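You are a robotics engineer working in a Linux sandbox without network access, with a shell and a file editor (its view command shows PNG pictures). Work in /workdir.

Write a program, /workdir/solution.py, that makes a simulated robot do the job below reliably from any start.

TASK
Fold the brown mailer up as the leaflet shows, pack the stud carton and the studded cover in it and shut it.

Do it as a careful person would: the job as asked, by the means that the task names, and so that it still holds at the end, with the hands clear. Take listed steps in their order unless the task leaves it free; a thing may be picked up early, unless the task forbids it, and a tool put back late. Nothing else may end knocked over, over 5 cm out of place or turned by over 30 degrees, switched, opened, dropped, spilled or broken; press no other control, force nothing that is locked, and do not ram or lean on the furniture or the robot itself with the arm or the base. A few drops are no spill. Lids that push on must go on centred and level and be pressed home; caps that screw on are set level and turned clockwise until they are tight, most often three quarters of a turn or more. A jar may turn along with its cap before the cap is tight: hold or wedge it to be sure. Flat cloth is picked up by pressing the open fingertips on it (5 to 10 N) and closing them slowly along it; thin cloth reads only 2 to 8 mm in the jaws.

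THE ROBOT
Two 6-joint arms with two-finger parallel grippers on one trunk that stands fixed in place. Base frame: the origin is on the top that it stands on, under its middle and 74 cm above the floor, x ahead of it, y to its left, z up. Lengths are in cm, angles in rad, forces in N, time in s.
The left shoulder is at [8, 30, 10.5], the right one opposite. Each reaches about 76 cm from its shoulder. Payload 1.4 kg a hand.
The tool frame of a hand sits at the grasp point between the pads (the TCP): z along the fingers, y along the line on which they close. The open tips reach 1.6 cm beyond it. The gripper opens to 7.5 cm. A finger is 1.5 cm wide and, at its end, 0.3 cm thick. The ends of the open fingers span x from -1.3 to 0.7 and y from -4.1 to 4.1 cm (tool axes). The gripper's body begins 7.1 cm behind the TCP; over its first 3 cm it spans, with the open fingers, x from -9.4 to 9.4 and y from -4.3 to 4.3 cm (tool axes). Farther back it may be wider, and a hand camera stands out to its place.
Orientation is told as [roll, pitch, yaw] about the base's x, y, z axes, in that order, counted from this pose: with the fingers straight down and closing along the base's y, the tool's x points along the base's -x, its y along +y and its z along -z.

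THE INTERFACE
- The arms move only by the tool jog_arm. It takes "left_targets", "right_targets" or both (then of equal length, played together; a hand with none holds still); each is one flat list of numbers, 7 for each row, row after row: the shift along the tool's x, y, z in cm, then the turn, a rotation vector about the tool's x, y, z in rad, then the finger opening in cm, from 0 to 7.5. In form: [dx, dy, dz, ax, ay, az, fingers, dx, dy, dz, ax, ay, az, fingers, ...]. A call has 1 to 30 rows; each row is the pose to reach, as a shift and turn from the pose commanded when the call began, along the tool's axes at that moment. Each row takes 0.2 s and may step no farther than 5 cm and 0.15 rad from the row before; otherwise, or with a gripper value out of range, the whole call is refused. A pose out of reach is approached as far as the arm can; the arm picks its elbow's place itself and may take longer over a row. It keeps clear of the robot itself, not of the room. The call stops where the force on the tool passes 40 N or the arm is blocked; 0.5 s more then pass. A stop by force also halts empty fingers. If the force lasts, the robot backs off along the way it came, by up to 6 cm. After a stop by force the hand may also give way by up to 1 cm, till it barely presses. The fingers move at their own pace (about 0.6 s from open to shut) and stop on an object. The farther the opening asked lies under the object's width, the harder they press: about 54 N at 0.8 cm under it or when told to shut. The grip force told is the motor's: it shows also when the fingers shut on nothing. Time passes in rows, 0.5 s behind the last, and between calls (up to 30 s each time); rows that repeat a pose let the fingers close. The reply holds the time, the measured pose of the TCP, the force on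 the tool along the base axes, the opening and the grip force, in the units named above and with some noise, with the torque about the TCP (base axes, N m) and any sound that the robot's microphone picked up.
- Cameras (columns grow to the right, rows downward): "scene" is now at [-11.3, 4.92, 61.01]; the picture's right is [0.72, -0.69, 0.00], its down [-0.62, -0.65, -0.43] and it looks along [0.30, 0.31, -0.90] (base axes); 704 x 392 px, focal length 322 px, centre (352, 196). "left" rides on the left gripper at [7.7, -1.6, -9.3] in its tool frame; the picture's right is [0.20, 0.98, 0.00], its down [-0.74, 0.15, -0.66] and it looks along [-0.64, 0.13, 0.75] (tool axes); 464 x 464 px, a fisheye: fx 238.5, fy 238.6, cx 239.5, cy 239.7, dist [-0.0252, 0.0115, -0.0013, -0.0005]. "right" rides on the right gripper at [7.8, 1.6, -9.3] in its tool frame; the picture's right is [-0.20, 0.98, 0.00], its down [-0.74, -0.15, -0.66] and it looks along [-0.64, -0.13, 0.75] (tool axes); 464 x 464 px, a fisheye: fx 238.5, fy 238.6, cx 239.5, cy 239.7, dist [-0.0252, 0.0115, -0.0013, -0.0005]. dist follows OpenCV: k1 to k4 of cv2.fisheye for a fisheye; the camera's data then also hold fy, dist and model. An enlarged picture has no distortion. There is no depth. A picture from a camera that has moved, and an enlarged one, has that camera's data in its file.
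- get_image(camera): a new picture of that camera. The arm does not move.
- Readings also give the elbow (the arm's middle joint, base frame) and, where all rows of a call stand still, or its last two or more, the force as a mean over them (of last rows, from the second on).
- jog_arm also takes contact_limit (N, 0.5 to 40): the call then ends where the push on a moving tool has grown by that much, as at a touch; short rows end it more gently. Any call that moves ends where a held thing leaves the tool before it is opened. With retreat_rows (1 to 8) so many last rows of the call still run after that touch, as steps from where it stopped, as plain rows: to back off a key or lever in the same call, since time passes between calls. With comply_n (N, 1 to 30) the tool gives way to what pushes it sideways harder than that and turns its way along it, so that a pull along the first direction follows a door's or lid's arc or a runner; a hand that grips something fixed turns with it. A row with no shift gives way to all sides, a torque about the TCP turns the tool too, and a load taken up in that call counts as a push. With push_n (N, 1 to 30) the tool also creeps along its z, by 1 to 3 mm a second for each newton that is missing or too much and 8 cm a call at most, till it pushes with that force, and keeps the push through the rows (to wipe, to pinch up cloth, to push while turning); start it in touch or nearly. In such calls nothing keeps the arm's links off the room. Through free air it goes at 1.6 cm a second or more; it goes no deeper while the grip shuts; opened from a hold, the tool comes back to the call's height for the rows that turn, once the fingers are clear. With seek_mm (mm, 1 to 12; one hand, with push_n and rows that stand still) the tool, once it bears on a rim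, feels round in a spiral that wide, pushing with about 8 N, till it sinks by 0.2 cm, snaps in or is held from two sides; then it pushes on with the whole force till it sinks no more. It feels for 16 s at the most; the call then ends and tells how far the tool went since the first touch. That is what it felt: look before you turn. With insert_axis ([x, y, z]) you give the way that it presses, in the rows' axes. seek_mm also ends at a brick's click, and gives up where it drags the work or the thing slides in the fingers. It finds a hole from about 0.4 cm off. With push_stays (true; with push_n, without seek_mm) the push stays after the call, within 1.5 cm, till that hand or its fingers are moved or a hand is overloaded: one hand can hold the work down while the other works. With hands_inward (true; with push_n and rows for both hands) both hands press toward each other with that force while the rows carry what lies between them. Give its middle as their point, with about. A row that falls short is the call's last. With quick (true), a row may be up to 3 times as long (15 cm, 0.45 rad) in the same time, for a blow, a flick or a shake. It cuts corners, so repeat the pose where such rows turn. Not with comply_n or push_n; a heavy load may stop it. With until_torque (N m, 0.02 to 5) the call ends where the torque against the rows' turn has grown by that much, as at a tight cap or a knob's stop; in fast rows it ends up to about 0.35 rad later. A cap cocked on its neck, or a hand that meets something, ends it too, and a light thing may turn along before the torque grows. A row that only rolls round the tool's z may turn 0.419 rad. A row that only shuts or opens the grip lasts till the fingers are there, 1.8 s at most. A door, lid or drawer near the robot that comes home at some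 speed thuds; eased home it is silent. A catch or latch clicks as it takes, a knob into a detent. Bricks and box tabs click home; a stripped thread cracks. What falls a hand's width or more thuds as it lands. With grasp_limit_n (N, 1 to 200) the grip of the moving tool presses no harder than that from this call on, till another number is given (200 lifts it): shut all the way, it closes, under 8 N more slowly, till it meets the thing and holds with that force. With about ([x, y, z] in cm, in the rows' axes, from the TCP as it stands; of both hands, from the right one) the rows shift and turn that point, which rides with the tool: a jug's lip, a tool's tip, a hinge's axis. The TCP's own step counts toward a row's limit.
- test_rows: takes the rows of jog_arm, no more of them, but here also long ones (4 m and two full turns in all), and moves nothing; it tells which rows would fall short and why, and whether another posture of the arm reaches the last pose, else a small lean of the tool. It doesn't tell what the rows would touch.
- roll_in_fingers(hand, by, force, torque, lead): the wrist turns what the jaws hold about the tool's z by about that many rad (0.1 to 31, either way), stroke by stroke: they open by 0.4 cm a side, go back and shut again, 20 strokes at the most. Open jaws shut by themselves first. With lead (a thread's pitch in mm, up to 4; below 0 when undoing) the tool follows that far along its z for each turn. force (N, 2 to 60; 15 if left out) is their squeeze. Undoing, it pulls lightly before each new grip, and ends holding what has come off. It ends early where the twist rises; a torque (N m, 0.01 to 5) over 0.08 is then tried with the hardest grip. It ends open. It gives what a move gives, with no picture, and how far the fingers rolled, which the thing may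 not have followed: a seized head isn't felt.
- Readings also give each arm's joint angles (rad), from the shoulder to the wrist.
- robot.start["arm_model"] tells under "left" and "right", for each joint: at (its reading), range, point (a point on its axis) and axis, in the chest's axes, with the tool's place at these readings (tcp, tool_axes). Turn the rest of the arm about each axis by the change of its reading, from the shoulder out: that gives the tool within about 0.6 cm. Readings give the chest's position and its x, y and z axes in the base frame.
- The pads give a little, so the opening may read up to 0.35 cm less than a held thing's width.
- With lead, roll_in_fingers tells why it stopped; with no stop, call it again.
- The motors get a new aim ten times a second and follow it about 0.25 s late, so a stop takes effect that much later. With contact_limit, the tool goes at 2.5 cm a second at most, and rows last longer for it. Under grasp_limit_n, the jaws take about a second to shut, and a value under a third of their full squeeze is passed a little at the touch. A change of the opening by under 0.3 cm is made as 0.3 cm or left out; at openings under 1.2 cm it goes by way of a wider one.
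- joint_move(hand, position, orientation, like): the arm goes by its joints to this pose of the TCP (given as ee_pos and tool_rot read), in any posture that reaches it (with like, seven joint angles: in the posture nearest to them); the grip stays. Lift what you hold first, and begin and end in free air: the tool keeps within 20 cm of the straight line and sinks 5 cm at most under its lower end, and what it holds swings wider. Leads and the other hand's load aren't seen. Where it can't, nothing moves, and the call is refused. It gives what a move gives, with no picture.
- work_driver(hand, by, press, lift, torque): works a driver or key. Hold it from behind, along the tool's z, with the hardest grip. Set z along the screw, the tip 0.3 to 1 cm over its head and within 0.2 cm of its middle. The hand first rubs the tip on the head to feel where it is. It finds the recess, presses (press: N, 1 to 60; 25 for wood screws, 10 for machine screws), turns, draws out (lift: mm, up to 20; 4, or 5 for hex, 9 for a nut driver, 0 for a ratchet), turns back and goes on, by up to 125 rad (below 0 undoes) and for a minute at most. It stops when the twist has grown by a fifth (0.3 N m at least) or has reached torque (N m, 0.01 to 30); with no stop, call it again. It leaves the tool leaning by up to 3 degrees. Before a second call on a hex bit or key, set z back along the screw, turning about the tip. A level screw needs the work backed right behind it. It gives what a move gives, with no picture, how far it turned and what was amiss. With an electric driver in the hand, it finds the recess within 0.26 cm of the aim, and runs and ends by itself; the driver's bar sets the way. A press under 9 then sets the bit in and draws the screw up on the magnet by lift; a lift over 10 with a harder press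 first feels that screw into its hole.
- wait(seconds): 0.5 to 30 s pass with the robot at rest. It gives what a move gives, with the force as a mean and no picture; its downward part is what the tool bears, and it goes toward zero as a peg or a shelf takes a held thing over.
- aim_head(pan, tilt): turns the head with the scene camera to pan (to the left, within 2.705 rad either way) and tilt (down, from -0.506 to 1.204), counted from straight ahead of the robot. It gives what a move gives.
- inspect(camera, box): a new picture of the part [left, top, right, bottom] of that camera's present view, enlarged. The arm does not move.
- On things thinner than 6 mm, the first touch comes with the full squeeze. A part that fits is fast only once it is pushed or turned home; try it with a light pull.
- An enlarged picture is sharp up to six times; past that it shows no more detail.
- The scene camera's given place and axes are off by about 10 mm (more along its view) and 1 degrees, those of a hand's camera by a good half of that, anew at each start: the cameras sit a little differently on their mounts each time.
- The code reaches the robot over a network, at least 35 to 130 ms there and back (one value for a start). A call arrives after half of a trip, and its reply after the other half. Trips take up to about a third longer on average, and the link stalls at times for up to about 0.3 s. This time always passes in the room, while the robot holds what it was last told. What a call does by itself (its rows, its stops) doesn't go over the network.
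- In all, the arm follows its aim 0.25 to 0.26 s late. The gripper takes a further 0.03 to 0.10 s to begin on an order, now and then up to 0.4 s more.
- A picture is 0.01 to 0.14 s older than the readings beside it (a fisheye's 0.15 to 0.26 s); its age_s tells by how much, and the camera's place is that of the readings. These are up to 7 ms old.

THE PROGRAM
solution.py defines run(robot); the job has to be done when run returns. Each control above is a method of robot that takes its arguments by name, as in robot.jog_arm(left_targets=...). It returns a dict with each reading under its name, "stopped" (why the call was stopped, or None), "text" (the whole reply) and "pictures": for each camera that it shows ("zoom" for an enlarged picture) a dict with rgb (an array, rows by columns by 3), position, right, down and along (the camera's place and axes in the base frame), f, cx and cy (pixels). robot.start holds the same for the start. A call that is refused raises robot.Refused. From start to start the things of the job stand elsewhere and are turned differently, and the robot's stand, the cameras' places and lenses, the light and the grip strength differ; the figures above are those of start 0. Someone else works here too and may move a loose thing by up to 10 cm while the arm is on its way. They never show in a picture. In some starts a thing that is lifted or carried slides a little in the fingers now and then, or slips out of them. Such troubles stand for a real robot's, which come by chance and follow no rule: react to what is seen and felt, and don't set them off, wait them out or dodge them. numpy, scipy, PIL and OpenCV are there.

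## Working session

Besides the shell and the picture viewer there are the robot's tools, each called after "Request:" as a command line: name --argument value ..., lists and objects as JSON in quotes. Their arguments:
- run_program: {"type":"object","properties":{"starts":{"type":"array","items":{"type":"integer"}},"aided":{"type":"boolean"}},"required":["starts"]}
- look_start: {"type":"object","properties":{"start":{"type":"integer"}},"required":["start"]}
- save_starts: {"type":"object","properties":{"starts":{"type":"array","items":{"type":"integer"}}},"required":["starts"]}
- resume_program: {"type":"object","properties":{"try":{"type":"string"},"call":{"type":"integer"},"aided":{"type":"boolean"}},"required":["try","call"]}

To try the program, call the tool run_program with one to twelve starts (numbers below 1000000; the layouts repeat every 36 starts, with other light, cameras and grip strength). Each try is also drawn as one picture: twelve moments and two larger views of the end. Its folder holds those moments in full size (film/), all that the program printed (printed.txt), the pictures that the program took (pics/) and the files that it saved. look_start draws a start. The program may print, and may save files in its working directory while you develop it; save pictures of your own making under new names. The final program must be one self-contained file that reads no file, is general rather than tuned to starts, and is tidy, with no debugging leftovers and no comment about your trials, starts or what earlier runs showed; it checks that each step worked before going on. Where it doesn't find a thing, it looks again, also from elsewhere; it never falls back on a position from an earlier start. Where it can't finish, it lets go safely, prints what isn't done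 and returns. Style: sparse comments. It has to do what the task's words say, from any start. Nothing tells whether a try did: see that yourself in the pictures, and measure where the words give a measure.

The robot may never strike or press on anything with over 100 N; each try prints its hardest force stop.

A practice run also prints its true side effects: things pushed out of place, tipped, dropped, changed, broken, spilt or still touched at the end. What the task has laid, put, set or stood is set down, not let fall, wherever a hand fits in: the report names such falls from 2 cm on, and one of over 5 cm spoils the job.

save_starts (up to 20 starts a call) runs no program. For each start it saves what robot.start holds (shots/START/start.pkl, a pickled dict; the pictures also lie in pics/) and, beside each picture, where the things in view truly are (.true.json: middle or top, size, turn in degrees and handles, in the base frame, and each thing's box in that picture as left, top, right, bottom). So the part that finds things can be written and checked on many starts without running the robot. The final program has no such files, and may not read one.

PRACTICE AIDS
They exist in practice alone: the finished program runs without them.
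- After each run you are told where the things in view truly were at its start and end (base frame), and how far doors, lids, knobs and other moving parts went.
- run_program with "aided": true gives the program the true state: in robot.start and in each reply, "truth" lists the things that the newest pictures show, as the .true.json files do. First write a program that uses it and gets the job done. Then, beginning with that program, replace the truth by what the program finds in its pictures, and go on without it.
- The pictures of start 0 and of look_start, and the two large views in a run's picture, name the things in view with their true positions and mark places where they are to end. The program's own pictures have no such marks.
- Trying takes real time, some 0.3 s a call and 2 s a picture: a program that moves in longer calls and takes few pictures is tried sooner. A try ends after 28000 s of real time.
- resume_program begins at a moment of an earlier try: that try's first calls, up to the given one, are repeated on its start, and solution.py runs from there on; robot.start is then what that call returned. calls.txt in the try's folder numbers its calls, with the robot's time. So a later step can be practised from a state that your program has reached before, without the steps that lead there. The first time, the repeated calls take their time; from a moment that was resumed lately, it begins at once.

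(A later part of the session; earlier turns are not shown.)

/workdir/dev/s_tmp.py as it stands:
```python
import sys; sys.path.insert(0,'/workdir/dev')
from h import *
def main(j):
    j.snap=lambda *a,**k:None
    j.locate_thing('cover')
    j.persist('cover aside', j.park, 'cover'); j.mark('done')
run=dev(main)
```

Request:
resume_program --try "103_start1032" --call 92 --aided true

```text
start 1032: the program ran to its end; ended at 292 s after 46 calls; force stops 0; side effects: none; picture: runs/105_start1032/film.png
truly, at the start (base frame, cm): brown mailer middle [23.2, -36.6, 0.2], turned 115.0 degrees; stud carton middle [23.4, 6.0, 1.0], turned -138.0 degrees; brown mailer inside top [22.8, -36.8, 0.3], turned 115.0 degrees; studded cover middle [-0.2, -17.8, 0.9], turned 25.0 degrees; brown mailer front wall middle [31.5, -32.8, 0.2], turned to 0.0 degrees (shut 90.0, open 0.0); brown mailer left front ear middle [37.0, -44.8, 0.2], turned to -0.0 degrees (shut 90.0, open 0.0); brown mailer right front ear middle [25.8, -20.8, 0.2], turned to -0.0 degrees (shut 90.0, open 0.0); brown mailer left outer wall middle [29.1, -49.2, 0.2], turned to 0.0 degrees (shut 90.0, open 0.0); brown mailer right outer wall middle [17.3, -24.0, 0.2], turned to 0.0 degrees (shut 90.0, open 0.0); brown mailer left wall top middle [30.5, -52.3, 0.2], turned to 0.0 degrees (shut 90.0, open 0.0); brown mailer right wall top middle [15.9, -21.0, 0.2], turned to 0.0 degrees (shut 90.0, open 0.0); brown mailer left inner wall middle [31.9, -55.3, 0.2], turned to 0.0 degrees (shut 90.0, open 0.0); brown mailer back wall middle [14.8, -40.5, 0.2], turned to -0.0 degrees (shut 90.0, open 0.0); brown mailer right inner wall middle [14.5, -18.0, 0.2], turned to 0.0 degrees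 (shut 90.0, open 0.0); brown mailer left back ear middle [20.6, -52.5, 0.2], turned to 0.0 degrees (shut 90.0, open 0.0); brown mailer right back ear middle [9.4, -28.5, 0.2], turned to 0.0 degrees (shut 90.0, open 0.0)
truly, at the end (base frame, cm): brown mailer middle [23.2, -36.6, 0.2], turned 115.0 degrees; stud carton middle [30.4, 31.9, 1.0], turned -120.0 degrees; brown mailer inside top [22.8, -36.8, 0.3], turned 115.0 degrees; studded cover middle [20.7, 30.4, 0.9], turned -72.0 degrees; brown mailer left outer wall middle [29.1, -49.2, 0.2], turned to 0.0 degrees (shut 90.0, open 0.0); brown mailer left wall top middle [30.5, -52.3, 0.2], turned to 0.0 degrees (shut 90.0, open 0.0); brown mailer left back ear middle [20.6, -52.5, 0.2], turned to 0.0 degrees (shut 90.0, open 0.0); brown mailer left inner wall middle [31.9, -55.3, 0.2], turned to 0.0 degrees (shut 90.0, open 0.0); brown mailer left front ear middle [37.0, -44.8, 0.2], turned to -0.0 degrees (shut 90.0, open 0.0); brown mailer back wall middle [14.8, -40.5, 0.2], turned to -0.0 degrees (shut 90.0, open 0.0); brown mailer front wall middle [31.5, -32.8, 0.2], turned to 0.0 degrees (shut 90.0, open 0.0); brown mailer left lid wing middle [11.6, -55.2, 0.2], turned to 0.0 degrees (shut 90.0, open 0.0); brown mailer lid middle [6.7, -44.4, 0.2], turned to -0.0 degrees (shut 90.0, open 0.0); brown mailer right outer wall middle [17.3, -24.0, 0.2], turned to 0.0 degrees (shut 90.0, open 0.0); brown mailer right back ear middle [9.4, -28.5, 0.2], turned to 0.0 degrees (shut 90.0, open 0.0); brown mailer right front ear middle [25.8, -20.8, 0.2], turned to -0.0 degrees (shut 90.0, open 0.0)
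truly, parts that move: brown mailer front wall turns from 90 (shut) to 0 (open) degrees: 0 at the start, 0 to 0 on the way, 0 at the end; brown mailer left front ear turns from 90 (shut) to 0 (open) degrees: -0 at the start, -0 to -0 on the way, -0 at the end; brown mailer right front ear turns from 90 (shut) to 0 (open) degrees: -0 at the start, -0 to -0 on the way, -0 at the end; brown mailer left outer wall turns from 90 (shut) to 0 (open) degrees: 0 at the start, 0 to 0 on the way, 0 at the end; brown mailer right outer wall turns from 90 (shut) to 0 (open) degrees: 0 at the start, 0 to 0 on the way, 0 at the end; brown mailer left wall top turns from 90 (shut) to 0 (open) degrees: 0 at the start, 0 to 0 on the way, 0 at the end; brown mailer right wall top turns from 90 (shut) to 0 (open) degrees: 0 at the start, 0 to 0 on the way, 0 at the end; brown mailer left inner wall turns from 90 (shut) to 0 (open) degrees: 0 at the start, 0 to 0 on the way, 0 at the end
```

```bash
cd /workdir && cp solution.py dev/s_tmp.py; cp dev/final_v1.py solution.py; cut -c1-330 runs/105_*/log.txt | tail -n 60
```

```text
nearest state /workdir/states/s1032_134.0.pkl 161.2
   [84] MOVED cover [ -0.2 -17.8  25. ] [  0.8 -24.9  22. ]
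[86] cover scene 0.88 [  0.78 -25.2   22.  ] err -0.0 -0.3 0
[86] MARK begin cover aside t=163 box [  23.2  -36.6 -155. ]  
[86] finger left [ -2.22   0.95 182.82  26.9   42.78] 0.08481265101077073
[86] scoot cover left [  0.78 -25.2   22.  ] [  2.69 -14.37  22.  ]
[99] cover scene 0.91 [  2.88 -15.     6.  ] err 0.1 -0.2 0
[99] finger left [ 0.    0.01  5.14 19.95 42.09] 1.1974998134868386
[99] scoot cover left [  2.88 -15.     6.  ] [ 5.88 -9.8   6.  ]
[110] cover scene 0.91 [ 5.72 -9.74  6.  ] err 0.1 -0.1 0
[110] park cover left 2.518771484835413 0 -30 [ 21.  31. -75.]
[113] hand cover 0.666076123714447 [ 6.98 -8.1   5.  ] err 1.4 1.5 -1
     l p [ 5.75 -8.11  0.95] dp [-0.3   0.43  0.82] dR [0.9 1.9 0.4] F [0.5, 2.2, 5.8] op 5.37
     l p [20.53 31.71  1.17] dp [-0.85  0.94  1.56] dR [ 3.4  2.6 -1. ] F [0.7, -3.2, 14.1] op 5.37
[126] cover scene 0.86 [ 20.88  30.38 288.  ] err 0.2 -0.0 0
[129] LOOK 0.031 err [ 0.01 -0.46 -0.41] moved [-0.02  0.01 -0.01]  0.2s
[129] MARK done t=292 box [  23.2  -36.6 -155. ]  
```

```bash
cd /workdir && python dev/build.py && python -c "import solution" && cp solution.py dev/final_v2.py && diff dev/final_v1.py solution.py
```

```text
1582 lines
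8c8
< from scipy.optimize import least_squares
---
> from scipy.optimize import differential_evolution, least_squares
208c208,211
<             self.commanded = p, R = self.chain(q + self.lead)[:2]
---
>             (at, At), (p, R, _, _) = self.commanded, self.chain(q + self.lead)
>             swing = turn_of(At.T @ R)
>             excess = max(1, norm(p - at) / 4.7, norm(swing) / 0.145)
>             self.commanded = p, R = at + (p - at) / excess, At @ turn(swing / excess)
227c230,236
<         reply = getattr(self.robot, control)(**arguments)
---
>         try:
>             reply = getattr(self.robot, control)(**arguments)
>         except self.robot.Refused as refusal:
>             for arm in self.arms:
>                 if arm.name + "_targets" in arguments:
>                     arm.sync(self.last)
>             raise Failed(f"the robot refused a call: {refusal}") from refusal
1033a1043,1054
>     def finger_on(self, place, goal):
>         """The arm, the point on a thing's top and the hand's axes that leave most room to slide it to the goal."""
>         def tightness(way, arm):
>             poses = [(placed((*way[:2], 1.5), spot), upright(*way[2:]), 0) for spot in (place, goal)]
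>             gap = apart_from(arm.balls(arm.solve(*poses[0][:2])[0], 0), self.other(arm).balls())
>             return 0.2 * norm(way[:2]) + 0.01 * abs(way[3] - 20) - min(1.2, gap, *(self.margin(arm, pose) for pose in poses))
> 
>         bounds = [(-2.5, 2.5), (-1.2, 1.2), (0, 360), (0, 45), (-180, 180)]
>         best, arm = min(((differential_evolution(tightness, bounds, (arm,), maxiter=25, popsize=10, seed=0, polish=False), arm)
>                          for arm in self.arms), key=lambda result: result[0].fun)
>         return arm, best.x[:2], upright(*best.x[2:])
> 
1046c1067
<             return vec(*spot[:2], z), axes, 0, step
---
>             return placed((*point, z), spot), axes, 0, step
1055,1057c1076
<         arm, axes = max(((arm, upright(heading, 20, toward)) for arm in self.arms
<                          for heading in range(0, 360, 30) for toward in range(0, 360, 30)),
<                         key=lambda way: min(self.margin(way[0], (vec(*spot[:2], 1.5), way[1], 0)) for spot in (place, goal)))
---
>         arm, point, axes = self.finger_on(place, goal)
1560c1579
<     except (Failed, robot.Refused) as failure:
---
>     except Failed as failure:
1562c1581
<         with suppress(Failed, robot.Refused):
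---
>         with suppress(Failed):
```

Request:
run_program --starts '[2017,2020,2023,2026,2029,2032,2035,2038,2041,2044,2047,2050]'

```text
start 2017: the program ran to its end; ended at 1208 s after 614 calls; force stops 0; side effects: none; picture: runs/106_start2017/film.png
truly, at the start (base frame, cm): brown mailer middle [22.3, -21.3, 0.2], turned 79.0 degrees; stud carton middle [30.4, 9.0, 1.0], turned -151.0 degrees; brown mailer inside top [21.9, -21.3, 0.3], turned 79.0 degrees; studded cover middle [22.8, 29.6, 0.9], turned 40.0 degrees; brown mailer front wall middle [31.3, -23.1, 0.2], turned to 0.0 degrees (shut 90.0, open 0.0); brown mailer left front ear middle [28.6, -36.1, 0.2], turned to -0.0 degrees (shut 90.0, open 0.0); brown mailer right front ear middle [33.7, -10.1, 0.2], turned to -0.0 degrees (shut 90.0, open 0.0); brown mailer left outer wall middle [19.6, -35.0, 0.2], turned to 0.0 degrees (shut 90.0, open 0.0); brown mailer left wall top middle [19.0, -38.3, 0.2], turned to 0.0 degrees (shut 90.0, open 0.0); brown mailer left inner wall middle [18.3, -41.6, 0.2], turned to 0.0 degrees (shut 90.0, open 0.0); brown mailer right outer wall middle [24.9, -7.7, 0.2], turned to 0.0 degrees (shut 90.0, open 0.0); brown mailer back wall middle [13.2, -19.6, 0.2], turned to -0.0 degrees (shut 90.0, open 0.0); brown mailer right wall top middle [25.6, -4.4, 0.2], turned to 0.0 degrees (shut 90.0, open 0.0); brown mailer right inner wall middle [26.2, -1.1, 0.2], turned to 0.0 degrees (shut 90.0, open 0.0); brown mailer right back ear middle [15.9, -6.6, 0.2], turned to 0.0 degrees (shut 90.0, open 0.0); brown mailer lid middle [4.4, -17.8, 0.2], turned to -0.0 degrees (shut 90.0, open 0.0)
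truly, at the end (base frame, cm): studded cover middle [23.9, -0.3, 1.2], turned 19.0 degrees; brown mailer right wall top middle [27.8, -14.2, 6.3], turned to 80.5 degrees (shut 90.0, open 0.0); brown mailer right outer wall middle [27.9, -14.5, 3.2], turned to 89.6 degrees (shut 90.0, open 0.0); brown mailer right inner wall middle [27.6, -13.8, 3.4], turned to 98.8 degrees (shut 90.0, open 0.0); brown mailer left wall top middle [21.2, 5.8, 6.3], turned to 81.3 degrees (shut 90.0, open 0.0); brown mailer left outer wall middle [21.1, 6.1, 3.2], turned to 89.6 degrees (shut 90.0, open 0.0); brown mailer front wall middle [18.6, -6.1, 3.2], turned to 89.1 degrees (shut 90.0, open 0.0); brown mailer left inner wall middle [21.3, 5.4, 3.4], turned to 98.0 degrees (shut 90.0, open 0.0); brown mailer left lid wing middle [21.5, 5.0, 3.8], turned to 90.4 degrees (shut 90.0, open 0.0); brown mailer lid middle [24.5, -4.2, 6.0], turned to 91.0 degrees (shut 90.0, open 0.0)
truly, parts that move: brown mailer front wall turns from 90 (shut) to 0 (open) degrees: 0 at the start, 0 to 141.9 on the way, 89.1 at the end; brown mailer left front ear turns from 90 (shut) to 0 (open) degrees: -0 at the start, -11.9 to 149.1 on the way, 89.5 at the end; brown mailer right front ear turns from 90 (shut) to 0 (open) degrees: -0 at the start, -11.9 to 143.2 on the way, 89.5 at the end; brown mailer left outer wall turns from 90 (shut) to 0 (open) degrees: 0 at the start, -3.5 to 94.2 on the way, 89.6 at the end; brown mailer left wall top turns from 90 (shut) to 0 (open) degrees: 0 at the start, 0 to 99.6 on the way, 81.3 at the end; brown mailer left inner wall turns from 90 (shut) to 0 (open) degrees: 0 at the start, 0 to 110.3 on the way, 98 at the end; brown mailer right outer wall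 turns from 90 (shut) to 0 (open) degrees: 0 at the start, -0.1 to 93.6 on the way, 89.6 at the end; brown mailer back wall turns from 90 (shut) to 0 (open) degrees: -0 at the start, -1.4 to 137.9 on the way, 91.2 at the end
The mailer is folded, packed and shut.

start 2020: the program ran to its end; ended at 1152 s after 564 calls; force stops 0; side effects: none; picture: runs/106_start2020/film.png
truly, at the start (base frame, cm): brown mailer middle [22.8, 8.7, 0.2], turned 63.0 degrees; stud carton middle [27.4, 37.9, 1.0], turned -33.0 degrees; brown mailer inside top [22.4, 8.9, 0.3], turned 63.0 degrees; studded cover middle [10.5, 47.9, 0.9], turned 165.0 degrees; brown mailer right inner wall middle [32.2, 27.0, 0.2], turned to 0.0 degrees (shut 90.0, open 0.0); brown mailer right wall top middle [30.7, 24.1, 0.2], turned to 0.0 degrees (shut 90.0, open 0.0); brown mailer right outer wall middle [29.1, 21.1, 0.2], turned to 0.0 degrees (shut 90.0, open 0.0); brown mailer right front ear middle [36.9, 16.3, 0.2], turned to -0.0 degrees (shut 90.0, open 0.0); brown mailer right back ear middle [20.7, 24.6, 0.2], turned to 0.0 degrees (shut 90.0, open 0.0); brown mailer front wall middle [31.0, 4.5, 0.2], turned to 0.0 degrees (shut 90.0, open 0.0); brown mailer left front ear middle [24.8, -7.2, 0.2], turned to -0.0 degrees (shut 90.0, open 0.0); brown mailer right lid wing middle [11.9, 27.7, 0.2], turned to 0.0 degrees (shut 90.0, open 0.0); brown mailer back wall middle [14.6, 12.9, 0.2], turned to -0.0 degrees (shut 90.0, open 0.0); brown mailer left inner wall middle [13.4, -9.7, 0.2], turned to 0.0 degrees (shut 90.0, open 0.0); brown mailer left wall top middle [14.9, -6.7, 0.2], turned to 0.0 degrees (shut 90.0, open 0.0); brown mailer left outer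 wall middle [16.5, -3.7, 0.2], turned to 0.0 degrees (shut 90.0, open 0.0)
truly, at the end (base frame, cm): brown mailer middle [24.1, -3.9, 0.2], turned -71.0 degrees; studded cover middle [23.4, -0.1, 1.2], turned 19.0 degrees; brown mailer right wall top middle [27.4, -13.9, 6.3], turned to 80.3 degrees (shut 90.0, open 0.0); brown mailer right outer wall middle [27.5, -14.2, 3.2], turned to 89.6 degrees (shut 90.0, open 0.0); brown mailer right inner wall middle [27.3, -13.6, 3.4], turned to 99.0 degrees (shut 90.0, open 0.0); brown mailer left wall top middle [20.7, 6.0, 6.3], turned to 80.7 degrees (shut 90.0, open 0.0); brown mailer left outer wall middle [20.6, 6.3, 3.2], turned to 89.6 degrees (shut 90.0, open 0.0); brown mailer left inner wall middle [20.8, 5.7, 3.4], turned to 98.6 degrees (shut 90.0, open 0.0); brown mailer front wall middle [18.2, -5.9, 3.2], turned to 89.2 degrees (shut 90.0, open 0.0); brown mailer left lid wing middle [21.0, 5.2, 3.8], turned to 91.7 degrees (shut 90.0, open 0.0); brown mailer lid middle [24.1, -3.9, 6.0], turned to 91.0 degrees (shut 90.0, open 0.0)
truly, parts that move: brown mailer right inner wall turns from 90 (shut) to 0 (open) degrees: 0 at the start, 0 to 107.8 on the way, 99 at the end; brown mailer right wall top turns from 90 (shut) to 0 (open) degrees: 0 at the start, 0 to 98.9 on the way, 80.3 at the end; brown mailer right outer wall turns from 90 (shut) to 0 (open) degrees: 0 at the start, -0.2 to 93.5 on the way, 89.6 at the end; brown mailer right front ear turns from 90 (shut) to 0 (open) degrees: -0 at the start, -11.3 to 144.6 on the way, 89.5 at the end; brown mailer right back ear turns from 90 (shut) to 0 (open) degrees: 0 at the start, -1.2 to 141.7 on the way, 89.6 at the end; brown mailer front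 wall turns from 90 (shut) to 0 (open) degrees: 0 at the start, -0.1 to 141.6 on the way, 89.2 at the end; brown mailer left front ear turns from 90 (shut) to 0 (open) degrees: -0 at the start, -11.3 to 148.7 on the way, 89.5 at the end; brown mailer right lid wing turns from 90 (shut) to 0 (open) degrees: 0 at the start, -17 to 155.4 on the way, 91.2 at the end
The mailer is folded, packed and shut.

start 2023: the program ran to its end; ended at 1178 s after 587 calls; force stops 0; side effects: none; picture: runs/106_start2023/film.png
truly, at the start (base frame, cm): brown mailer middle [24.2, -25.1, 0.2], turned 126.0 degrees; stud carton middle [21.5, 24.7, 1.0], turned -105.0 degrees; brown mailer inside top [23.9, -25.3, 0.3], turned 126.0 degrees; studded cover middle [9.8, 10.5, 0.9], turned 144.0 degrees; brown mailer left front ear middle [39.3, -30.6, 0.2], turned to -0.0 degrees (shut 90.0, open 0.0); brown mailer left outer wall middle [32.3, -36.4, 0.2], turned to 0.0 degrees (shut 90.0, open 0.0); brown mailer left wall top middle [34.2, -39.2, 0.2], turned to 0.0 degrees (shut 90.0, open 0.0); brown mailer front wall middle [31.7, -19.8, 0.2], turned to 0.0 degrees (shut 90.0, open 0.0); brown mailer left inner wall middle [36.2, -41.9, 0.2], turned to 0.0 degrees (shut 90.0, open 0.0); brown mailer left back ear middle [24.5, -41.1, 0.2], turned to 0.0 degrees (shut 90.0, open 0.0); brown mailer back wall middle [16.7, -30.5, 0.2], turned to -0.0 degrees (shut 90.0, open 0.0); brown mailer right front ear middle [23.9, -9.1, 0.2], turned to -0.0 degrees (shut 90.0, open 0.0); brown mailer right outer wall middle [16.1, -13.8, 0.2], turned to 0.0 degrees (shut 90.0, open 0.0); brown mailer left lid wing middle [16.2, -45.5, 0.2], turned to 0.0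 degrees (shut 90.0, open 0.0); brown mailer lid middle [9.3, -35.7, 0.2], turned to -0.0 degrees (shut 90.0, open 0.0); brown mailer right wall top middle [14.1, -11.0, 0.2], turned to 0.0 degrees (shut 90.0, open 0.0)
truly, at the end (base frame, cm): brown mailer middle [23.9, -4.2, 0.2], turned -71.0 degrees; studded cover middle [23.2, -0.4, 1.2], turned -161.0 degrees; brown mailer right wall top middle [27.3, -14.2, 6.3], turned to 79.6 degrees (shut 90.0, open 0.0); brown mailer right outer wall middle [27.4, -14.5, 3.2], turned to 89.6 degrees (shut 90.0, open 0.0); brown mailer right inner wall middle [27.2, -13.8, 3.4], turned to 99.7 degrees (shut 90.0, open 0.0); brown mailer left wall top middle [20.5, 5.7, 6.3], turned to 80.8 degrees (shut 90.0, open 0.0); brown mailer left outer wall middle [20.4, 6.0, 3.2], turned to 89.6 degrees (shut 90.0, open 0.0); brown mailer front wall middle [18.1, -6.2, 3.2], turned to 89.2 degrees (shut 90.0, open 0.0); brown mailer left inner wall middle [20.7, 5.4, 3.4], turned to 98.4 degrees (shut 90.0, open 0.0); brown mailer left lid wing middle [20.8, 4.9, 3.8], turned to 90.7 degrees (shut 90.0, open 0.0); brown mailer lid middle [24.0, -4.2, 6.0], turned to 91.0 degrees (shut 90.0, open 0.0)
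truly, parts that move: brown mailer left front ear turns from 90 (shut) to 0 (open) degrees: -0 at the start, -15.3 to 145.4 on the way, 89.5 at the end; brown mailer left outer wall turns from 90 (shut) to 0 (open) degrees: 0 at the start, -4.7 to 93.4 on the way, 89.6 at the end; brown mailer left wall top turns from 90 (shut) to 0 (open) degrees: 0 at the start, 0 to 99 on the way, 80.8 at the end; brown mailer front wall turns from 90 (shut) to 0 (open) degrees: 0 at the start, 0 to 143.4 on the way, 89.2 at the end; brown mailer left inner wall turns from 90 (shut) to 0 (open) degrees: 0 at the start, 0 to 107.7 on the way, 98.4 at the end; brown mailer left back ear turns from 90 (shut) to 0 (open) degrees: 0 at the start, -24.5 to 131.6 on the way, 89.6 at the end; brown mailer back wall turns from 90 (shut) to 0 (open) degrees: -0 at the start, -1.5 to 137.1 on the way, 91.2 at the end; brown mailer right front ear turns from 90 (shut) to 0 (open) degrees: -0 at the start, -15.3 to 148.4 on the way, 89.5 at the end
The mailer is folded, packed and shut.

start 2026: the program ran to its end; ended at 1153 s after 579 calls; force stops 0; side effects: none; picture: runs/106_start2026/film.png
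truly, at the start (base frame, cm): brown mailer middle [17.2, 2.7, 0.2], turned 125.0 degrees; stud carton middle [25.6, 35.0, 1.0], turned -15.0 degrees; brown mailer inside top [16.9, 2.4, 0.3], turned 125.0 degrees; studded cover middle [18.9, 45.4, 0.9], turned -97.0 degrees; brown mailer left inner wall middle [28.9, -14.3, 0.2], turned to 0.0 degrees (shut 90.0, open 0.0); brown mailer left wall top middle [27.0, -11.6, 0.2], turned to 0.0 degrees (shut 90.0, open 0.0); brown mailer left outer wall middle [25.1, -8.8, 0.2], turned to 0.0 degrees (shut 90.0, open 0.0); brown mailer left front ear middle [32.2, -3.1, 0.2], turned to -0.0 degrees (shut 90.0, open 0.0); brown mailer left back ear middle [17.2, -13.4, 0.2], turned to 0.0 degrees (shut 90.0, open 0.0); brown mailer left lid wing middle [8.9, -17.6, 0.2], turned to 0.0 degrees (shut 90.0, open 0.0); brown mailer front wall middle [24.8, 7.9, 0.2], turned to 0.0 degrees (shut 90.0, open 0.0); brown mailer back wall middle [9.6, -2.6, 0.2], turned to -0.0 degrees (shut 90.0, open 0.0)
truly, at the end (base frame, cm): brown mailer middle [24.3, -5.1, 0.2], turned -72.0 degrees; studded cover middle [24.0, -1.0, 1.2], turned -161.0 degrees; brown mailer right wall top middle [27.6, -15.1, 6.3], turned to 80.5 degrees (shut 90.0, open 0.0); brown mailer right outer wall middle [27.7, -15.4, 3.2], turned to 89.6 degrees (shut 90.0, open 0.0); brown mailer right inner wall middle [27.4, -14.7, 3.4], turned to 98.7 degrees (shut 90.0, open 0.0); brown mailer front wall middle [18.4, -7.0, 3.2], turned to 89.2 degrees (shut 90.0, open 0.0); brown mailer lid middle [24.3, -5.1, 6.0], turned to 91.0 degrees (shut 90.0, open 0.0); brown mailer left wall top middle [20.9, 4.9, 6.3], turned to 80.2 degrees (shut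 90.0, open 0.0); brown mailer left outer wall middle [20.8, 5.2, 3.2], turned to 89.6 degrees (shut 90.0, open 0.0); brown mailer left inner wall middle [21.1, 4.5, 3.4], turned to 99.0 degrees (shut 90.0, open 0.0); brown mailer left lid wing middle [21.2, 4.1, 3.8], turned to 90.6 degrees (shut 90.0, open 0.0); brown mailer back wall middle [30.0, -3.2, 3.2], turned to 91.2 degrees (shut 90.0, open 0.0)
truly, parts that move: brown mailer left inner wall turns from 90 (shut) to 0 (open) degrees: 0 at the start, 0 to 107.9 on the way, 99 at the end; brown mailer left wall top turns from 90 (shut) to 0 (open) degrees: 0 at the start, -0.5 to 98.6 on the way, 80.2 at the end; brown mailer left outer wall turns from 90 (shut) to 0 (open) degrees: 0 at the start, -7.4 to 93.6 on the way, 89.6 at the end; brown mailer left front ear turns from 90 (shut) to 0 (open) degrees: -0 at the start, -11 to 141.6 on the way, 89.5 at the end; brown mailer left back ear turns from 90 (shut) to 0 (open) degrees: 0 at the start, -21.4 to 144.9 on the way, 89.6 at the end; brown mailer left lid wing turns from 90 (shut) to 0 (open) degrees: 0 at the start, 0 to 154.2 on the way, 90.6 at the end; brown mailer front wall turns from 90 (shut) to 0 (open) degrees: 0 at the start, 0 to 141.5 on the way, 89.2 at the end; brown mailer back wall turns from 90 (shut) to 0 (open) degrees: -0 at the start, -0.7 to 137.4 on the way, 91.2 at the end
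The mailer is folded, packed and shut.

start 2029: the program ran to its end; ended at 1177 s after 576 calls; force stops 0; side effects: none; picture: runs/106_start2029/film.png
truly, at the start (base frame, cm): brown mailer middle [21.8, 1.4, 0.2], turned 79.0 degrees; stud carton middle [9.1, 60.9, 1.0], turned -2.0 degrees; brown mailer inside top [21.4, 1.5, 0.3], turned 79.0 degrees; studded cover middle [19.3, 36.6, 0.9], turned -129.0 degrees; brown mailer left front ear middle [28.2, -13.3, 0.2], turned to -0.0 degrees (shut 90.0, open 0.0); brown mailer left inner wall middle [17.9, -18.8, 0.2], turned to 0.0 degrees (shut 90.0, open 0.0); brown mailer left wall top middle [18.6, -15.6, 0.2], turned to 0.0 degrees (shut 90.0, open 0.0); brown mailer left outer wall middle [19.2, -12.2, 0.2], turned to 0.0 degrees (shut 90.0, open 0.0); brown mailer front wall middle [30.8, -0.3, 0.2], turned to 0.0 degrees (shut 90.0, open 0.0); brown mailer left back ear middle [10.4, -9.9, 0.2], turned to 0.0 degrees (shut 90.0, open 0.0); brown mailer right inner wall middle [25.6, 21.7, 0.2], turned to 0.0 degrees (shut 90.0, open 0.0); brown mailer back wall middle [12.7, 3.1, 0.2], turned to -0.0 degrees (shut 90.0, open 0.0); brown mailer right front ear middle [33.2, 12.7, 0.2], turned to -0.0 degrees (shut 90.0, open 0.0); brown mailer right wall top middle [25.0, 18.4, 0.2], turned to 0.0 degrees (shut 90.0, open 0.0)
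truly, at the end (base frame, cm): brown mailer middle [24.6, -4.7, 0.2], turned -72.0 degrees; studded cover middle [23.8, -0.6, 1.2], turned -161.0 degrees; brown mailer right wall top middle [27.9, -14.6, 6.3], turned to 80.1 degrees (shut 90.0, open 0.0); brown mailer right outer wall middle [28.0, -15.0, 3.2], turned to 89.6 degrees (shut 90.0, open 0.0); brown mailer right inner wall middle [27.8, -14.3, 3.4], turned to 99.2 degrees (shut 90.0, open 0.0); brown mailer front wall middle [18.7, -6.6, 3.2], turned to 89.2 degrees (shut 90.0, open 0.0); brown mailer left wall top middle [21.3, 5.3, 6.3], turned to 81.4 degrees (shut 90.0, open 0.0); brown mailer lid middle [24.6, -4.6, 6.0], turned to 91.0 degrees (shut 90.0, open 0.0); brown mailer left outer wall middle [21.2, 5.6, 3.2], turned to 89.6 degrees (shut 90.0, open 0.0); brown mailer left inner wall middle [21.4, 5.0, 3.4], turned to 97.8 degrees (shut 90.0, open 0.0); brown mailer left lid wing middle [21.6, 4.6, 3.8], turned to 90.1 degrees (shut 90.0, open 0.0); brown mailer back wall middle [30.4, -2.8, 3.2], turned to 91.2 degrees (shut 90.0, open 0.0)
truly, parts that move: brown mailer left front ear turns from 90 (shut) to 0 (open) degrees: -0 at the start, -9.5 to 142.5 on the way, 89.5 at the end; brown mailer left inner wall turns from 90 (shut) to 0 (open) degrees: 0 at the start, 0 to 106.4 on the way, 97.8 at the end; brown mailer left wall top turns from 90 (shut) to 0 (open) degrees: 0 at the start, 0 to 99.4 on the way, 81.4 at the end; brown mailer left outer wall turns from 90 (shut) to 0 (open) degrees: 0 at the start, -4.6 to 94 on the way, 89.6 at the end; brown mailer front wall turns from 90 (shut) to 0 (open) degrees: 0 at the start, -0.1 to 140.8 on the way, 89.2 at the end; brown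 mailer left back ear turns from 90 (shut) to 0 (open) degrees: 0 at the start, -20.8 to 136 on the way, 89.5 at the end; brown mailer right inner wall turns from 90 (shut) to 0 (open) degrees: 0 at the start, 0 to 107.1 on the way, 99.2 at the end; brown mailer back wall turns from 90 (shut) to 0 (open) degrees: -0 at the start, -0.6 to 138 on the way, 91.2 at the end
The mailer is folded, packed and shut.

start 2032: the program ran to its end; ended at 1175 s after 595 calls; force stops 0; side effects: none; picture: runs/106_start2032/film.png
truly, at the start (base frame, cm): brown mailer middle [26.4, -26.4, 0.2], turned 73.0 degrees; stud carton middle [16.3, 17.2, 1.0], turned -74.0 degrees; brown mailer inside top [26.1, -26.3, 0.3], turned 73.0 degrees; studded cover middle [26.8, 12.6, 0.9], turned -78.0 degrees; brown mailer front wall middle [35.2, -29.1, 0.2], turned to 0.0 degrees (shut 90.0, open 0.0); brown mailer right front ear middle [38.9, -16.4, 0.2], turned to -0.0 degrees (shut 90.0, open 0.0); brown mailer left front ear middle [31.3, -41.7, 0.2], turned to -0.0 degrees (shut 90.0, open 0.0); brown mailer right outer wall middle [30.4, -13.1, 0.2], turned to 0.0 degrees (shut 90.0, open 0.0); brown mailer left outer wall middle [22.4, -39.7, 0.2], turned to 0.0 degrees (shut 90.0, open 0.0); brown mailer right wall top middle [31.4, -9.9, 0.2], turned to 0.0 degrees (shut 90.0, open 0.0); brown mailer left wall top middle [21.5, -43.0, 0.2], turned to 0.0 degrees (shut 90.0, open 0.0); brown mailer back wall middle [17.6, -23.8, 0.2], turned to -0.0 degrees (shut 90.0, open 0.0); brown mailer right inner wall middle [32.4, -6.7, 0.2], turned to 0.0 degrees (shut 90.0, open 0.0); brown mailer left inner wall middle [20.5, -46.2, 0.2], turned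 to 0.0 degrees (shut 90.0, open 0.0); brown mailer right back ear middle [21.6, -11.1, 0.2], turned to 0.0 degrees (shut 90.0, open 0.0); brown mailer lid middle [9.0, -21.2, 0.2], turned to -0.0 degrees (shut 90.0, open 0.0)
truly, at the end (base frame, cm): brown mailer middle [24.4, -4.2, 0.2], turned -71.0 degrees; studded cover middle [23.7, -0.3, 1.2], turned 18.0 degrees; brown mailer right wall top middle [27.7, -14.2, 6.3], turned to 80.4 degrees (shut 90.0, open 0.0); brown mailer right outer wall middle [27.9, -14.5, 3.2], turned to 89.6 degrees (shut 90.0, open 0.0); brown mailer right inner wall middle [27.6, -13.8, 3.4], turned to 98.8 degrees (shut 90.0, open 0.0); brown mailer left wall top middle [21.0, 5.7, 6.3], turned to 80.6 degrees (shut 90.0, open 0.0); brown mailer front wall middle [18.5, -6.2, 3.2], turned to 89.2 degrees (shut 90.0, open 0.0); brown mailer left outer wall middle [20.9, 6.0, 3.2], turned to 89.6 degrees (shut 90.0, open 0.0); brown mailer lid middle [24.4, -4.2, 6.0], turned to 91.0 degrees (shut 90.0, open 0.0); brown mailer left inner wall middle [21.1, 5.4, 3.4], turned to 98.7 degrees (shut 90.0, open 0.0); brown mailer left lid wing middle [21.3, 4.9, 3.8], turned to 90.9 degrees (shut 90.0, open 0.0)
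truly, parts that move: brown mailer front wall turns from 90 (shut) to 0 (open) degrees: 0 at the start, 0 to 142.6 on the way, 89.2 at the end; brown mailer right front ear turns from 90 (shut) to 0 (open) degrees: -0 at the start, -13.4 to 146.5 on the way, 89.5 at the end; brown mailer left front ear turns from 90 (shut) to 0 (open) degrees: -0 at the start, -13.4 to 143.5 on the way, 89.5 at the end; brown mailer right outer wall turns from 90 (shut) to 0 (open) degrees: 0 at the start, -0.2 to 93.6 on the way, 89.6 at the end; brown mailer left outer wall turns from 90 (shut) to 0 (open) degrees: 0 at the start, -0.5 to 93.6 on the way, 89.6 at the end; brown mailer right wall top turns from 90 (shut) to 0 (open) degrees: 0 at the start, 0 to 99.4 on the way, 80.4 at the end; brown mailer left wall top turns from 90 (shut) to 0 (open) degrees: 0 at the start, 0 to 99.7 on the way, 80.6 at the end; brown mailer back wall turns from 90 (shut) to 0 (open) degrees: -0 at the start, -0.7 to 139 on the way, 91.2 at the end
The mailer is folded, packed and shut.

start 2035: the program ran to its end; ended at 1096 s after 546 calls; force stops 0; side effects: none; picture: runs/106_start2035/film.png
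truly, at the start (base frame, cm): brown mailer middle [21.5, 20.4, 0.2], turned 104.0 degrees; stud carton middle [24.8, 50.9, 1.0], turned 153.0 degrees; brown mailer inside top [21.1, 20.3, 0.3], turned 104.0 degrees; studded cover middle [6.6, 61.9, 0.9], turned 128.0 degrees; brown mailer front wall middle [30.4, 22.6, 0.2], turned to 0.0 degrees (shut 90.0, open 0.0); brown mailer right front ear middle [27.1, 35.4, 0.2], turned to -0.0 degrees (shut 90.0, open 0.0); brown mailer left front ear middle [33.5, 9.7, 0.2], turned to -0.0 degrees (shut 90.0, open 0.0); brown mailer right outer wall middle [18.2, 33.9, 0.2], turned to 0.0 degrees (shut 90.0, open 0.0); brown mailer right wall top middle [17.4, 37.2, 0.2], turned to 0.0 degrees (shut 90.0, open 0.0); brown mailer right inner wall middle [16.6, 40.4, 0.2], turned to 0.0 degrees (shut 90.0, open 0.0); brown mailer left outer wall middle [24.8, 6.9, 0.2], turned to 0.0 degrees (shut 90.0, open 0.0); brown mailer back wall middle [12.5, 18.2, 0.2], turned to -0.0 degrees (shut 90.0, open 0.0); brown mailer left wall top middle [25.6, 3.6, 0.2], turned to 0.0 degrees (shut 90.0, open 0.0); brown mailer left inner wall middle [26.4, 0.4, 0.2], turned to 0.0 degrees (shut 90.0, open 0.0); brown mailer left back ear middle [15.8, 5.4, 0.2], turned to 0.0 degrees (shut 90.0, open 0.0); brown mailer lid middle [3.8, 16.0, 0.2], turned to -0.0 degrees (shut 90.0, open 0.0)
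truly, at the end (base frame, cm): brown mailer middle [24.1, -4.8, 0.2], turned -71.0 degrees; studded cover middle [23.5, -0.6, 1.2], turned 18.0 degrees; brown mailer right wall top middle [27.5, -14.8, 6.3], turned to 80.0 degrees (shut 90.0, open 0.0); brown mailer right outer wall middle [27.6, -15.1, 3.2], turned to 89.6 degrees (shut 90.0, open 0.0); brown mailer right inner wall middle [27.4, -14.4, 3.4], turned to 99.3 degrees (shut 90.0, open 0.0); brown mailer left wall top middle [20.7, 5.1, 6.3], turned to 81.5 degrees (shut 90.0, open 0.0); brown mailer front wall middle [18.3, -6.8, 3.2], turned to 89.2 degrees (shut 90.0, open 0.0); brown mailer left outer wall middle [20.6, 5.5, 3.2], turned to 89.6 degrees (shut 90.0, open 0.0); brown mailer lid middle [24.1, -4.8, 6.0], turned to 91.0 degrees (shut 90.0, open 0.0); brown mailer left lid wing middle [21.0, 4.4, 3.8], turned to 89.4 degrees (shut 90.0, open 0.0)
truly, parts that move: brown mailer front wall turns from 90 (shut) to 0 (open) degrees: 0 at the start, 0 to 140.4 on the way, 89.2 at the end; brown mailer right front ear turns from 90 (shut) to 0 (open) degrees: -0 at the start, -8.6 to 143.5 on the way, 89.5 at the end; brown mailer left front ear turns from 90 (shut) to 0 (open) degrees: -0 at the start, -8.6 to 139 on the way, 89.5 at the end; brown mailer right outer wall turns from 90 (shut) to 0 (open) degrees: 0 at the start, -0.2 to 92.9 on the way, 89.6 at the end; brown mailer right wall top turns from 90 (shut) to 0 (open) degrees: 0 at the start, 0 to 98.6 on the way, 80 at the end; brown mailer right inner wall turns from 90 (shut) to 0 (open) degrees: 0 at the start, 0 to 104.1 on the way, 99.3 at the end; brown mailer left outer wall turns from 90 (shut) to 0 (open) degrees: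 0 at the start, -3.5 to 95.1 on the way, 89.6 at the end; brown mailer back wall turns from 90 (shut) to 0 (open) degrees: -0 at the start, -0.6 to 138.5 on the way, 91.2 at the end
The mailer is folded, packed and shut.

start 2038: the program ran to its end; ended at 1246 s after 613 calls; force stops 0; side effects: none; picture: runs/106_start2038/film.png
truly, at the start (base frame, cm): brown mailer middle [24.6, -22.7, 0.2], turned 114.0 degrees; stud carton middle [26.6, 26.5, 1.0], turned 107.0 degrees; brown mailer inside top [24.2, -22.8, 0.3], turned 114.0 degrees; studded cover middle [13.6, 10.0, 0.9], turned 82.0 degrees; brown mailer left front ear middle [38.3, -31.0, 0.2], turned to -0.0 degrees (shut 90.0, open 0.0); brown mailer left outer wall middle [30.3, -35.3, 0.2], turned to 0.0 degrees (shut 90.0, open 0.0); brown mailer left wall top middle [31.7, -38.4, 0.2], turned to 0.0 degrees (shut 90.0, open 0.0); brown mailer front wall middle [32.9, -18.9, 0.2], turned to 0.0 degrees (shut 90.0, open 0.0); brown mailer left inner wall middle [33.1, -41.4, 0.2], turned to 0.0 degrees (shut 90.0, open 0.0); brown mailer left back ear middle [21.8, -38.5, 0.2], turned to 0.0 degrees (shut 90.0, open 0.0); brown mailer back wall middle [16.2, -26.5, 0.2], turned to -0.0 degrees (shut 90.0, open 0.0); brown mailer right front ear middle [27.3, -6.9, 0.2], turned to -0.0 degrees (shut 90.0, open 0.0); brown mailer right outer wall middle [18.8, -10.0, 0.2], turned to 0.0 degrees (shut 90.0, open 0.0); brown mailer left lid wing middle [12.8, -41.2, 0.2], turned to 0.0 degrees (shut 90.0, open 0.0); brown mailer right wall top middle [17.4, -6.9, 0.2], turned to 0.0 degrees (shut 90.0, open 0.0); brown mailer lid middle [8.0, -30.2, 0.2], turned to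 -0.0 degrees (shut 90.0, open 0.0)
truly, at the end (base frame, cm): brown mailer middle [23.9, -4.8, 0.2], turned -71.0 degrees; studded cover middle [22.8, -1.0, 1.2], turned -160.0 degrees; brown mailer right wall top middle [27.4, -14.7, 6.3], turned to 83.2 degrees (shut 90.0, open 0.0); brown mailer right outer wall middle [27.5, -15.0, 3.2], turned to 89.6 degrees (shut 90.0, open 0.0); brown mailer right inner wall middle [27.3, -14.3, 3.3], turned to 96.0 degrees (shut 90.0, open 0.0); brown mailer front wall middle [18.1, -6.8, 3.2], turned to 89.2 degrees (shut 90.0, open 0.0); brown mailer lid middle [24.0, -4.8, 6.0], turned to 91.0 degrees (shut 90.0, open 0.0); brown mailer left wall top middle [20.5, 5.1, 6.3], turned to 79.9 degrees (shut 90.0, open 0.0); brown mailer left outer wall middle [20.3, 5.5, 3.2], turned to 89.6 degrees (shut 90.0, open 0.0); brown mailer left lid wing middle [20.7, 4.4, 3.8], turned to 90.3 degrees (shut 90.0, open 0.0); brown mailer back wall middle [29.7, -2.8, 3.2], turned to 91.2 degrees (shut 90.0, open 0.0)
truly, parts that move: brown mailer left front ear turns from 90 (shut) to 0 (open) degrees: -0 at the start, -11.6 to 142.5 on the way, 89.5 at the end; brown mailer left outer wall turns from 90 (shut) to 0 (open) degrees: 0 at the start, -4.2 to 93.7 on the way, 89.6 at the end; brown mailer left wall top turns from 90 (shut) to 0 (open) degrees: 0 at the start, 0 to 98.7 on the way, 79.9 at the end; brown mailer front wall turns from 90 (shut) to 0 (open) degrees: 0 at the start, 0 to 141.8 on the way, 89.2 at the end; brown mailer left inner wall turns from 90 (shut) to 0 (open) degrees: 0 at the start, 0 to 111.1 on the way, 99.3 at the end; brown mailer left back ear turns from 90 (shut) to 0 (open) degrees: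 0 at the start, -23.6 to 140.6 on the way, 89.6 at the end; brown mailer back wall turns from 90 (shut) to 0 (open) degrees: -0 at the start, -0.5 to 139.1 on the way, 91.2 at the end; brown mailer right front ear turns from 90 (shut) to 0 (open) degrees: -0 at the start, -11.6 to 144.9 on the way, 89.5 at the end
The mailer is folded, packed and shut.

start 2041: the program ran to its end; ended at 1226 s after 592 calls; force stops 0; side effects: none; picture: runs/106_start2041/film.png
truly, at the start (base frame, cm): brown mailer middle [21.1, 2.3, 0.2], turned 63.0 degrees; stud carton middle [23.9, 33.3, 1.0], turned -125.0 degrees; brown mailer inside top [20.7, 2.5, 0.3], turned 63.0 degrees; studded cover middle [-1.2, 46.1, 0.9], turned 129.0 degrees; brown mailer right inner wall middle [30.5, 20.6, 0.2], turned to 0.0 degrees (shut 90.0, open 0.0); brown mailer right wall top middle [29.0, 17.7, 0.2], turned to 0.0 degrees (shut 90.0, open 0.0); brown mailer right outer wall middle [27.4, 14.6, 0.2], turned to 0.0 degrees (shut 90.0, open 0.0); brown mailer right front ear middle [35.2, 9.9, 0.2], turned to -0.0 degrees (shut 90.0, open 0.0); brown mailer left front ear middle [23.1, -13.6, 0.2], turned to -0.0 degrees (shut 90.0, open 0.0); brown mailer right back ear middle [19.0, 18.2, 0.2], turned to 0.0 degrees (shut 90.0, open 0.0); brown mailer front wall middle [29.2, -1.9, 0.2], turned to 0.0 degrees (shut 90.0, open 0.0); brown mailer right lid wing middle [10.2, 21.3, 0.2], turned to 0.0 degrees (shut 90.0, open 0.0); brown mailer left inner wall middle [11.7, -16.1, 0.2], turned to 0.0 degrees (shut 90.0, open 0.0); brown mailer left wall top middle [13.2, -13.1, 0.2], turned to 0.0 degrees (shut 90.0, open 0.0); brown mailer left outer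 wall middle [14.7, -10.1, 0.2], turned to 0.0 degrees (shut 90.0, open 0.0); brown mailer back wall middle [12.9, 6.5, 0.2], turned to -0.0 degrees (shut 90.0, open 0.0)
truly, at the end (base frame, cm): brown mailer middle [23.9, -3.7, 0.2], turned -70.0 degrees; studded cover middle [22.6, 0.0, 1.2], turned 19.0 degrees; brown mailer right wall top middle [27.4, -13.6, 6.3], turned to 80.5 degrees (shut 90.0, open 0.0); brown mailer right outer wall middle [27.5, -13.9, 3.2], turned to 89.6 degrees (shut 90.0, open 0.0); brown mailer right inner wall middle [27.2, -13.3, 3.4], turned to 98.8 degrees (shut 90.0, open 0.0); brown mailer right lid wing middle [27.1, -12.8, 3.8], turned to 91.6 degrees (shut 90.0, open 0.0); brown mailer left wall top middle [20.3, 6.2, 6.3], turned to 80.5 degrees (shut 90.0, open 0.0); brown mailer left outer wall middle [20.2, 6.5, 3.2], turned to 89.6 degrees (shut 90.0, open 0.0); brown mailer front wall middle [18.0, -5.8, 3.2], turned to 89.1 degrees (shut 90.0, open 0.0); brown mailer tuck flap middle [18.3, -5.7, 3.1], turned to 88.6 degrees (shut 90.0, open 0.0); brown mailer left inner wall middle [20.5, 5.9, 3.4], turned to 98.8 degrees (shut 90.0, open 0.0); brown mailer left lid wing middle [20.6, 5.4, 3.8], turned to 90.3 degrees (shut 90.0, open 0.0); brown mailer lid middle [23.9, -3.7, 6.0], turned to 91.0 degrees (shut 90.0, open 0.0)
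truly, parts that move: brown mailer right inner wall turns from 90 (shut) to 0 (open) degrees: 0 at the start, 0 to 113.3 on the way, 98.8 at the end; brown mailer right wall top turns from 90 (shut) to 0 (open) degrees: 0 at the start, 0 to 99.2 on the way, 80.5 at the end; brown mailer right outer wall turns from 90 (shut) to 0 (open) degrees: 0 at the start, -0.2 to 93.9 on the way, 89.6 at the end; brown mailer right front ear turns from 90 (shut) to 0 (open) degrees: -0 at the start, -13.4 to 149.7 on the way, 89.5 at the end; brown mailer left front ear turns from 90 (shut) to 0 (open) degrees: -0 at the start, -13.4 to 150.6 on the way, 89.5 at the end; brown mailer right back ear turns from 90 (shut) to 0 (open) degrees: 0 at the start, -1.2 to 144.1 on the way, 89.6 at the end; brown mailer front wall turns from 90 (shut) to 0 (open) degrees: 0 at the start, 0 to 142.6 on the way, 89.1 at the end; brown mailer right lid wing turns from 90 (shut) to 0 (open) degrees: 0 at the start, -17.4 to 155.6 on the way, 91.6 at the end
The mailer is folded, packed and shut.

start 2044: the program ran to its end; ended at 1166 s after 586 calls; force stops 0; side effects: none; picture: runs/106_start2044/film.png
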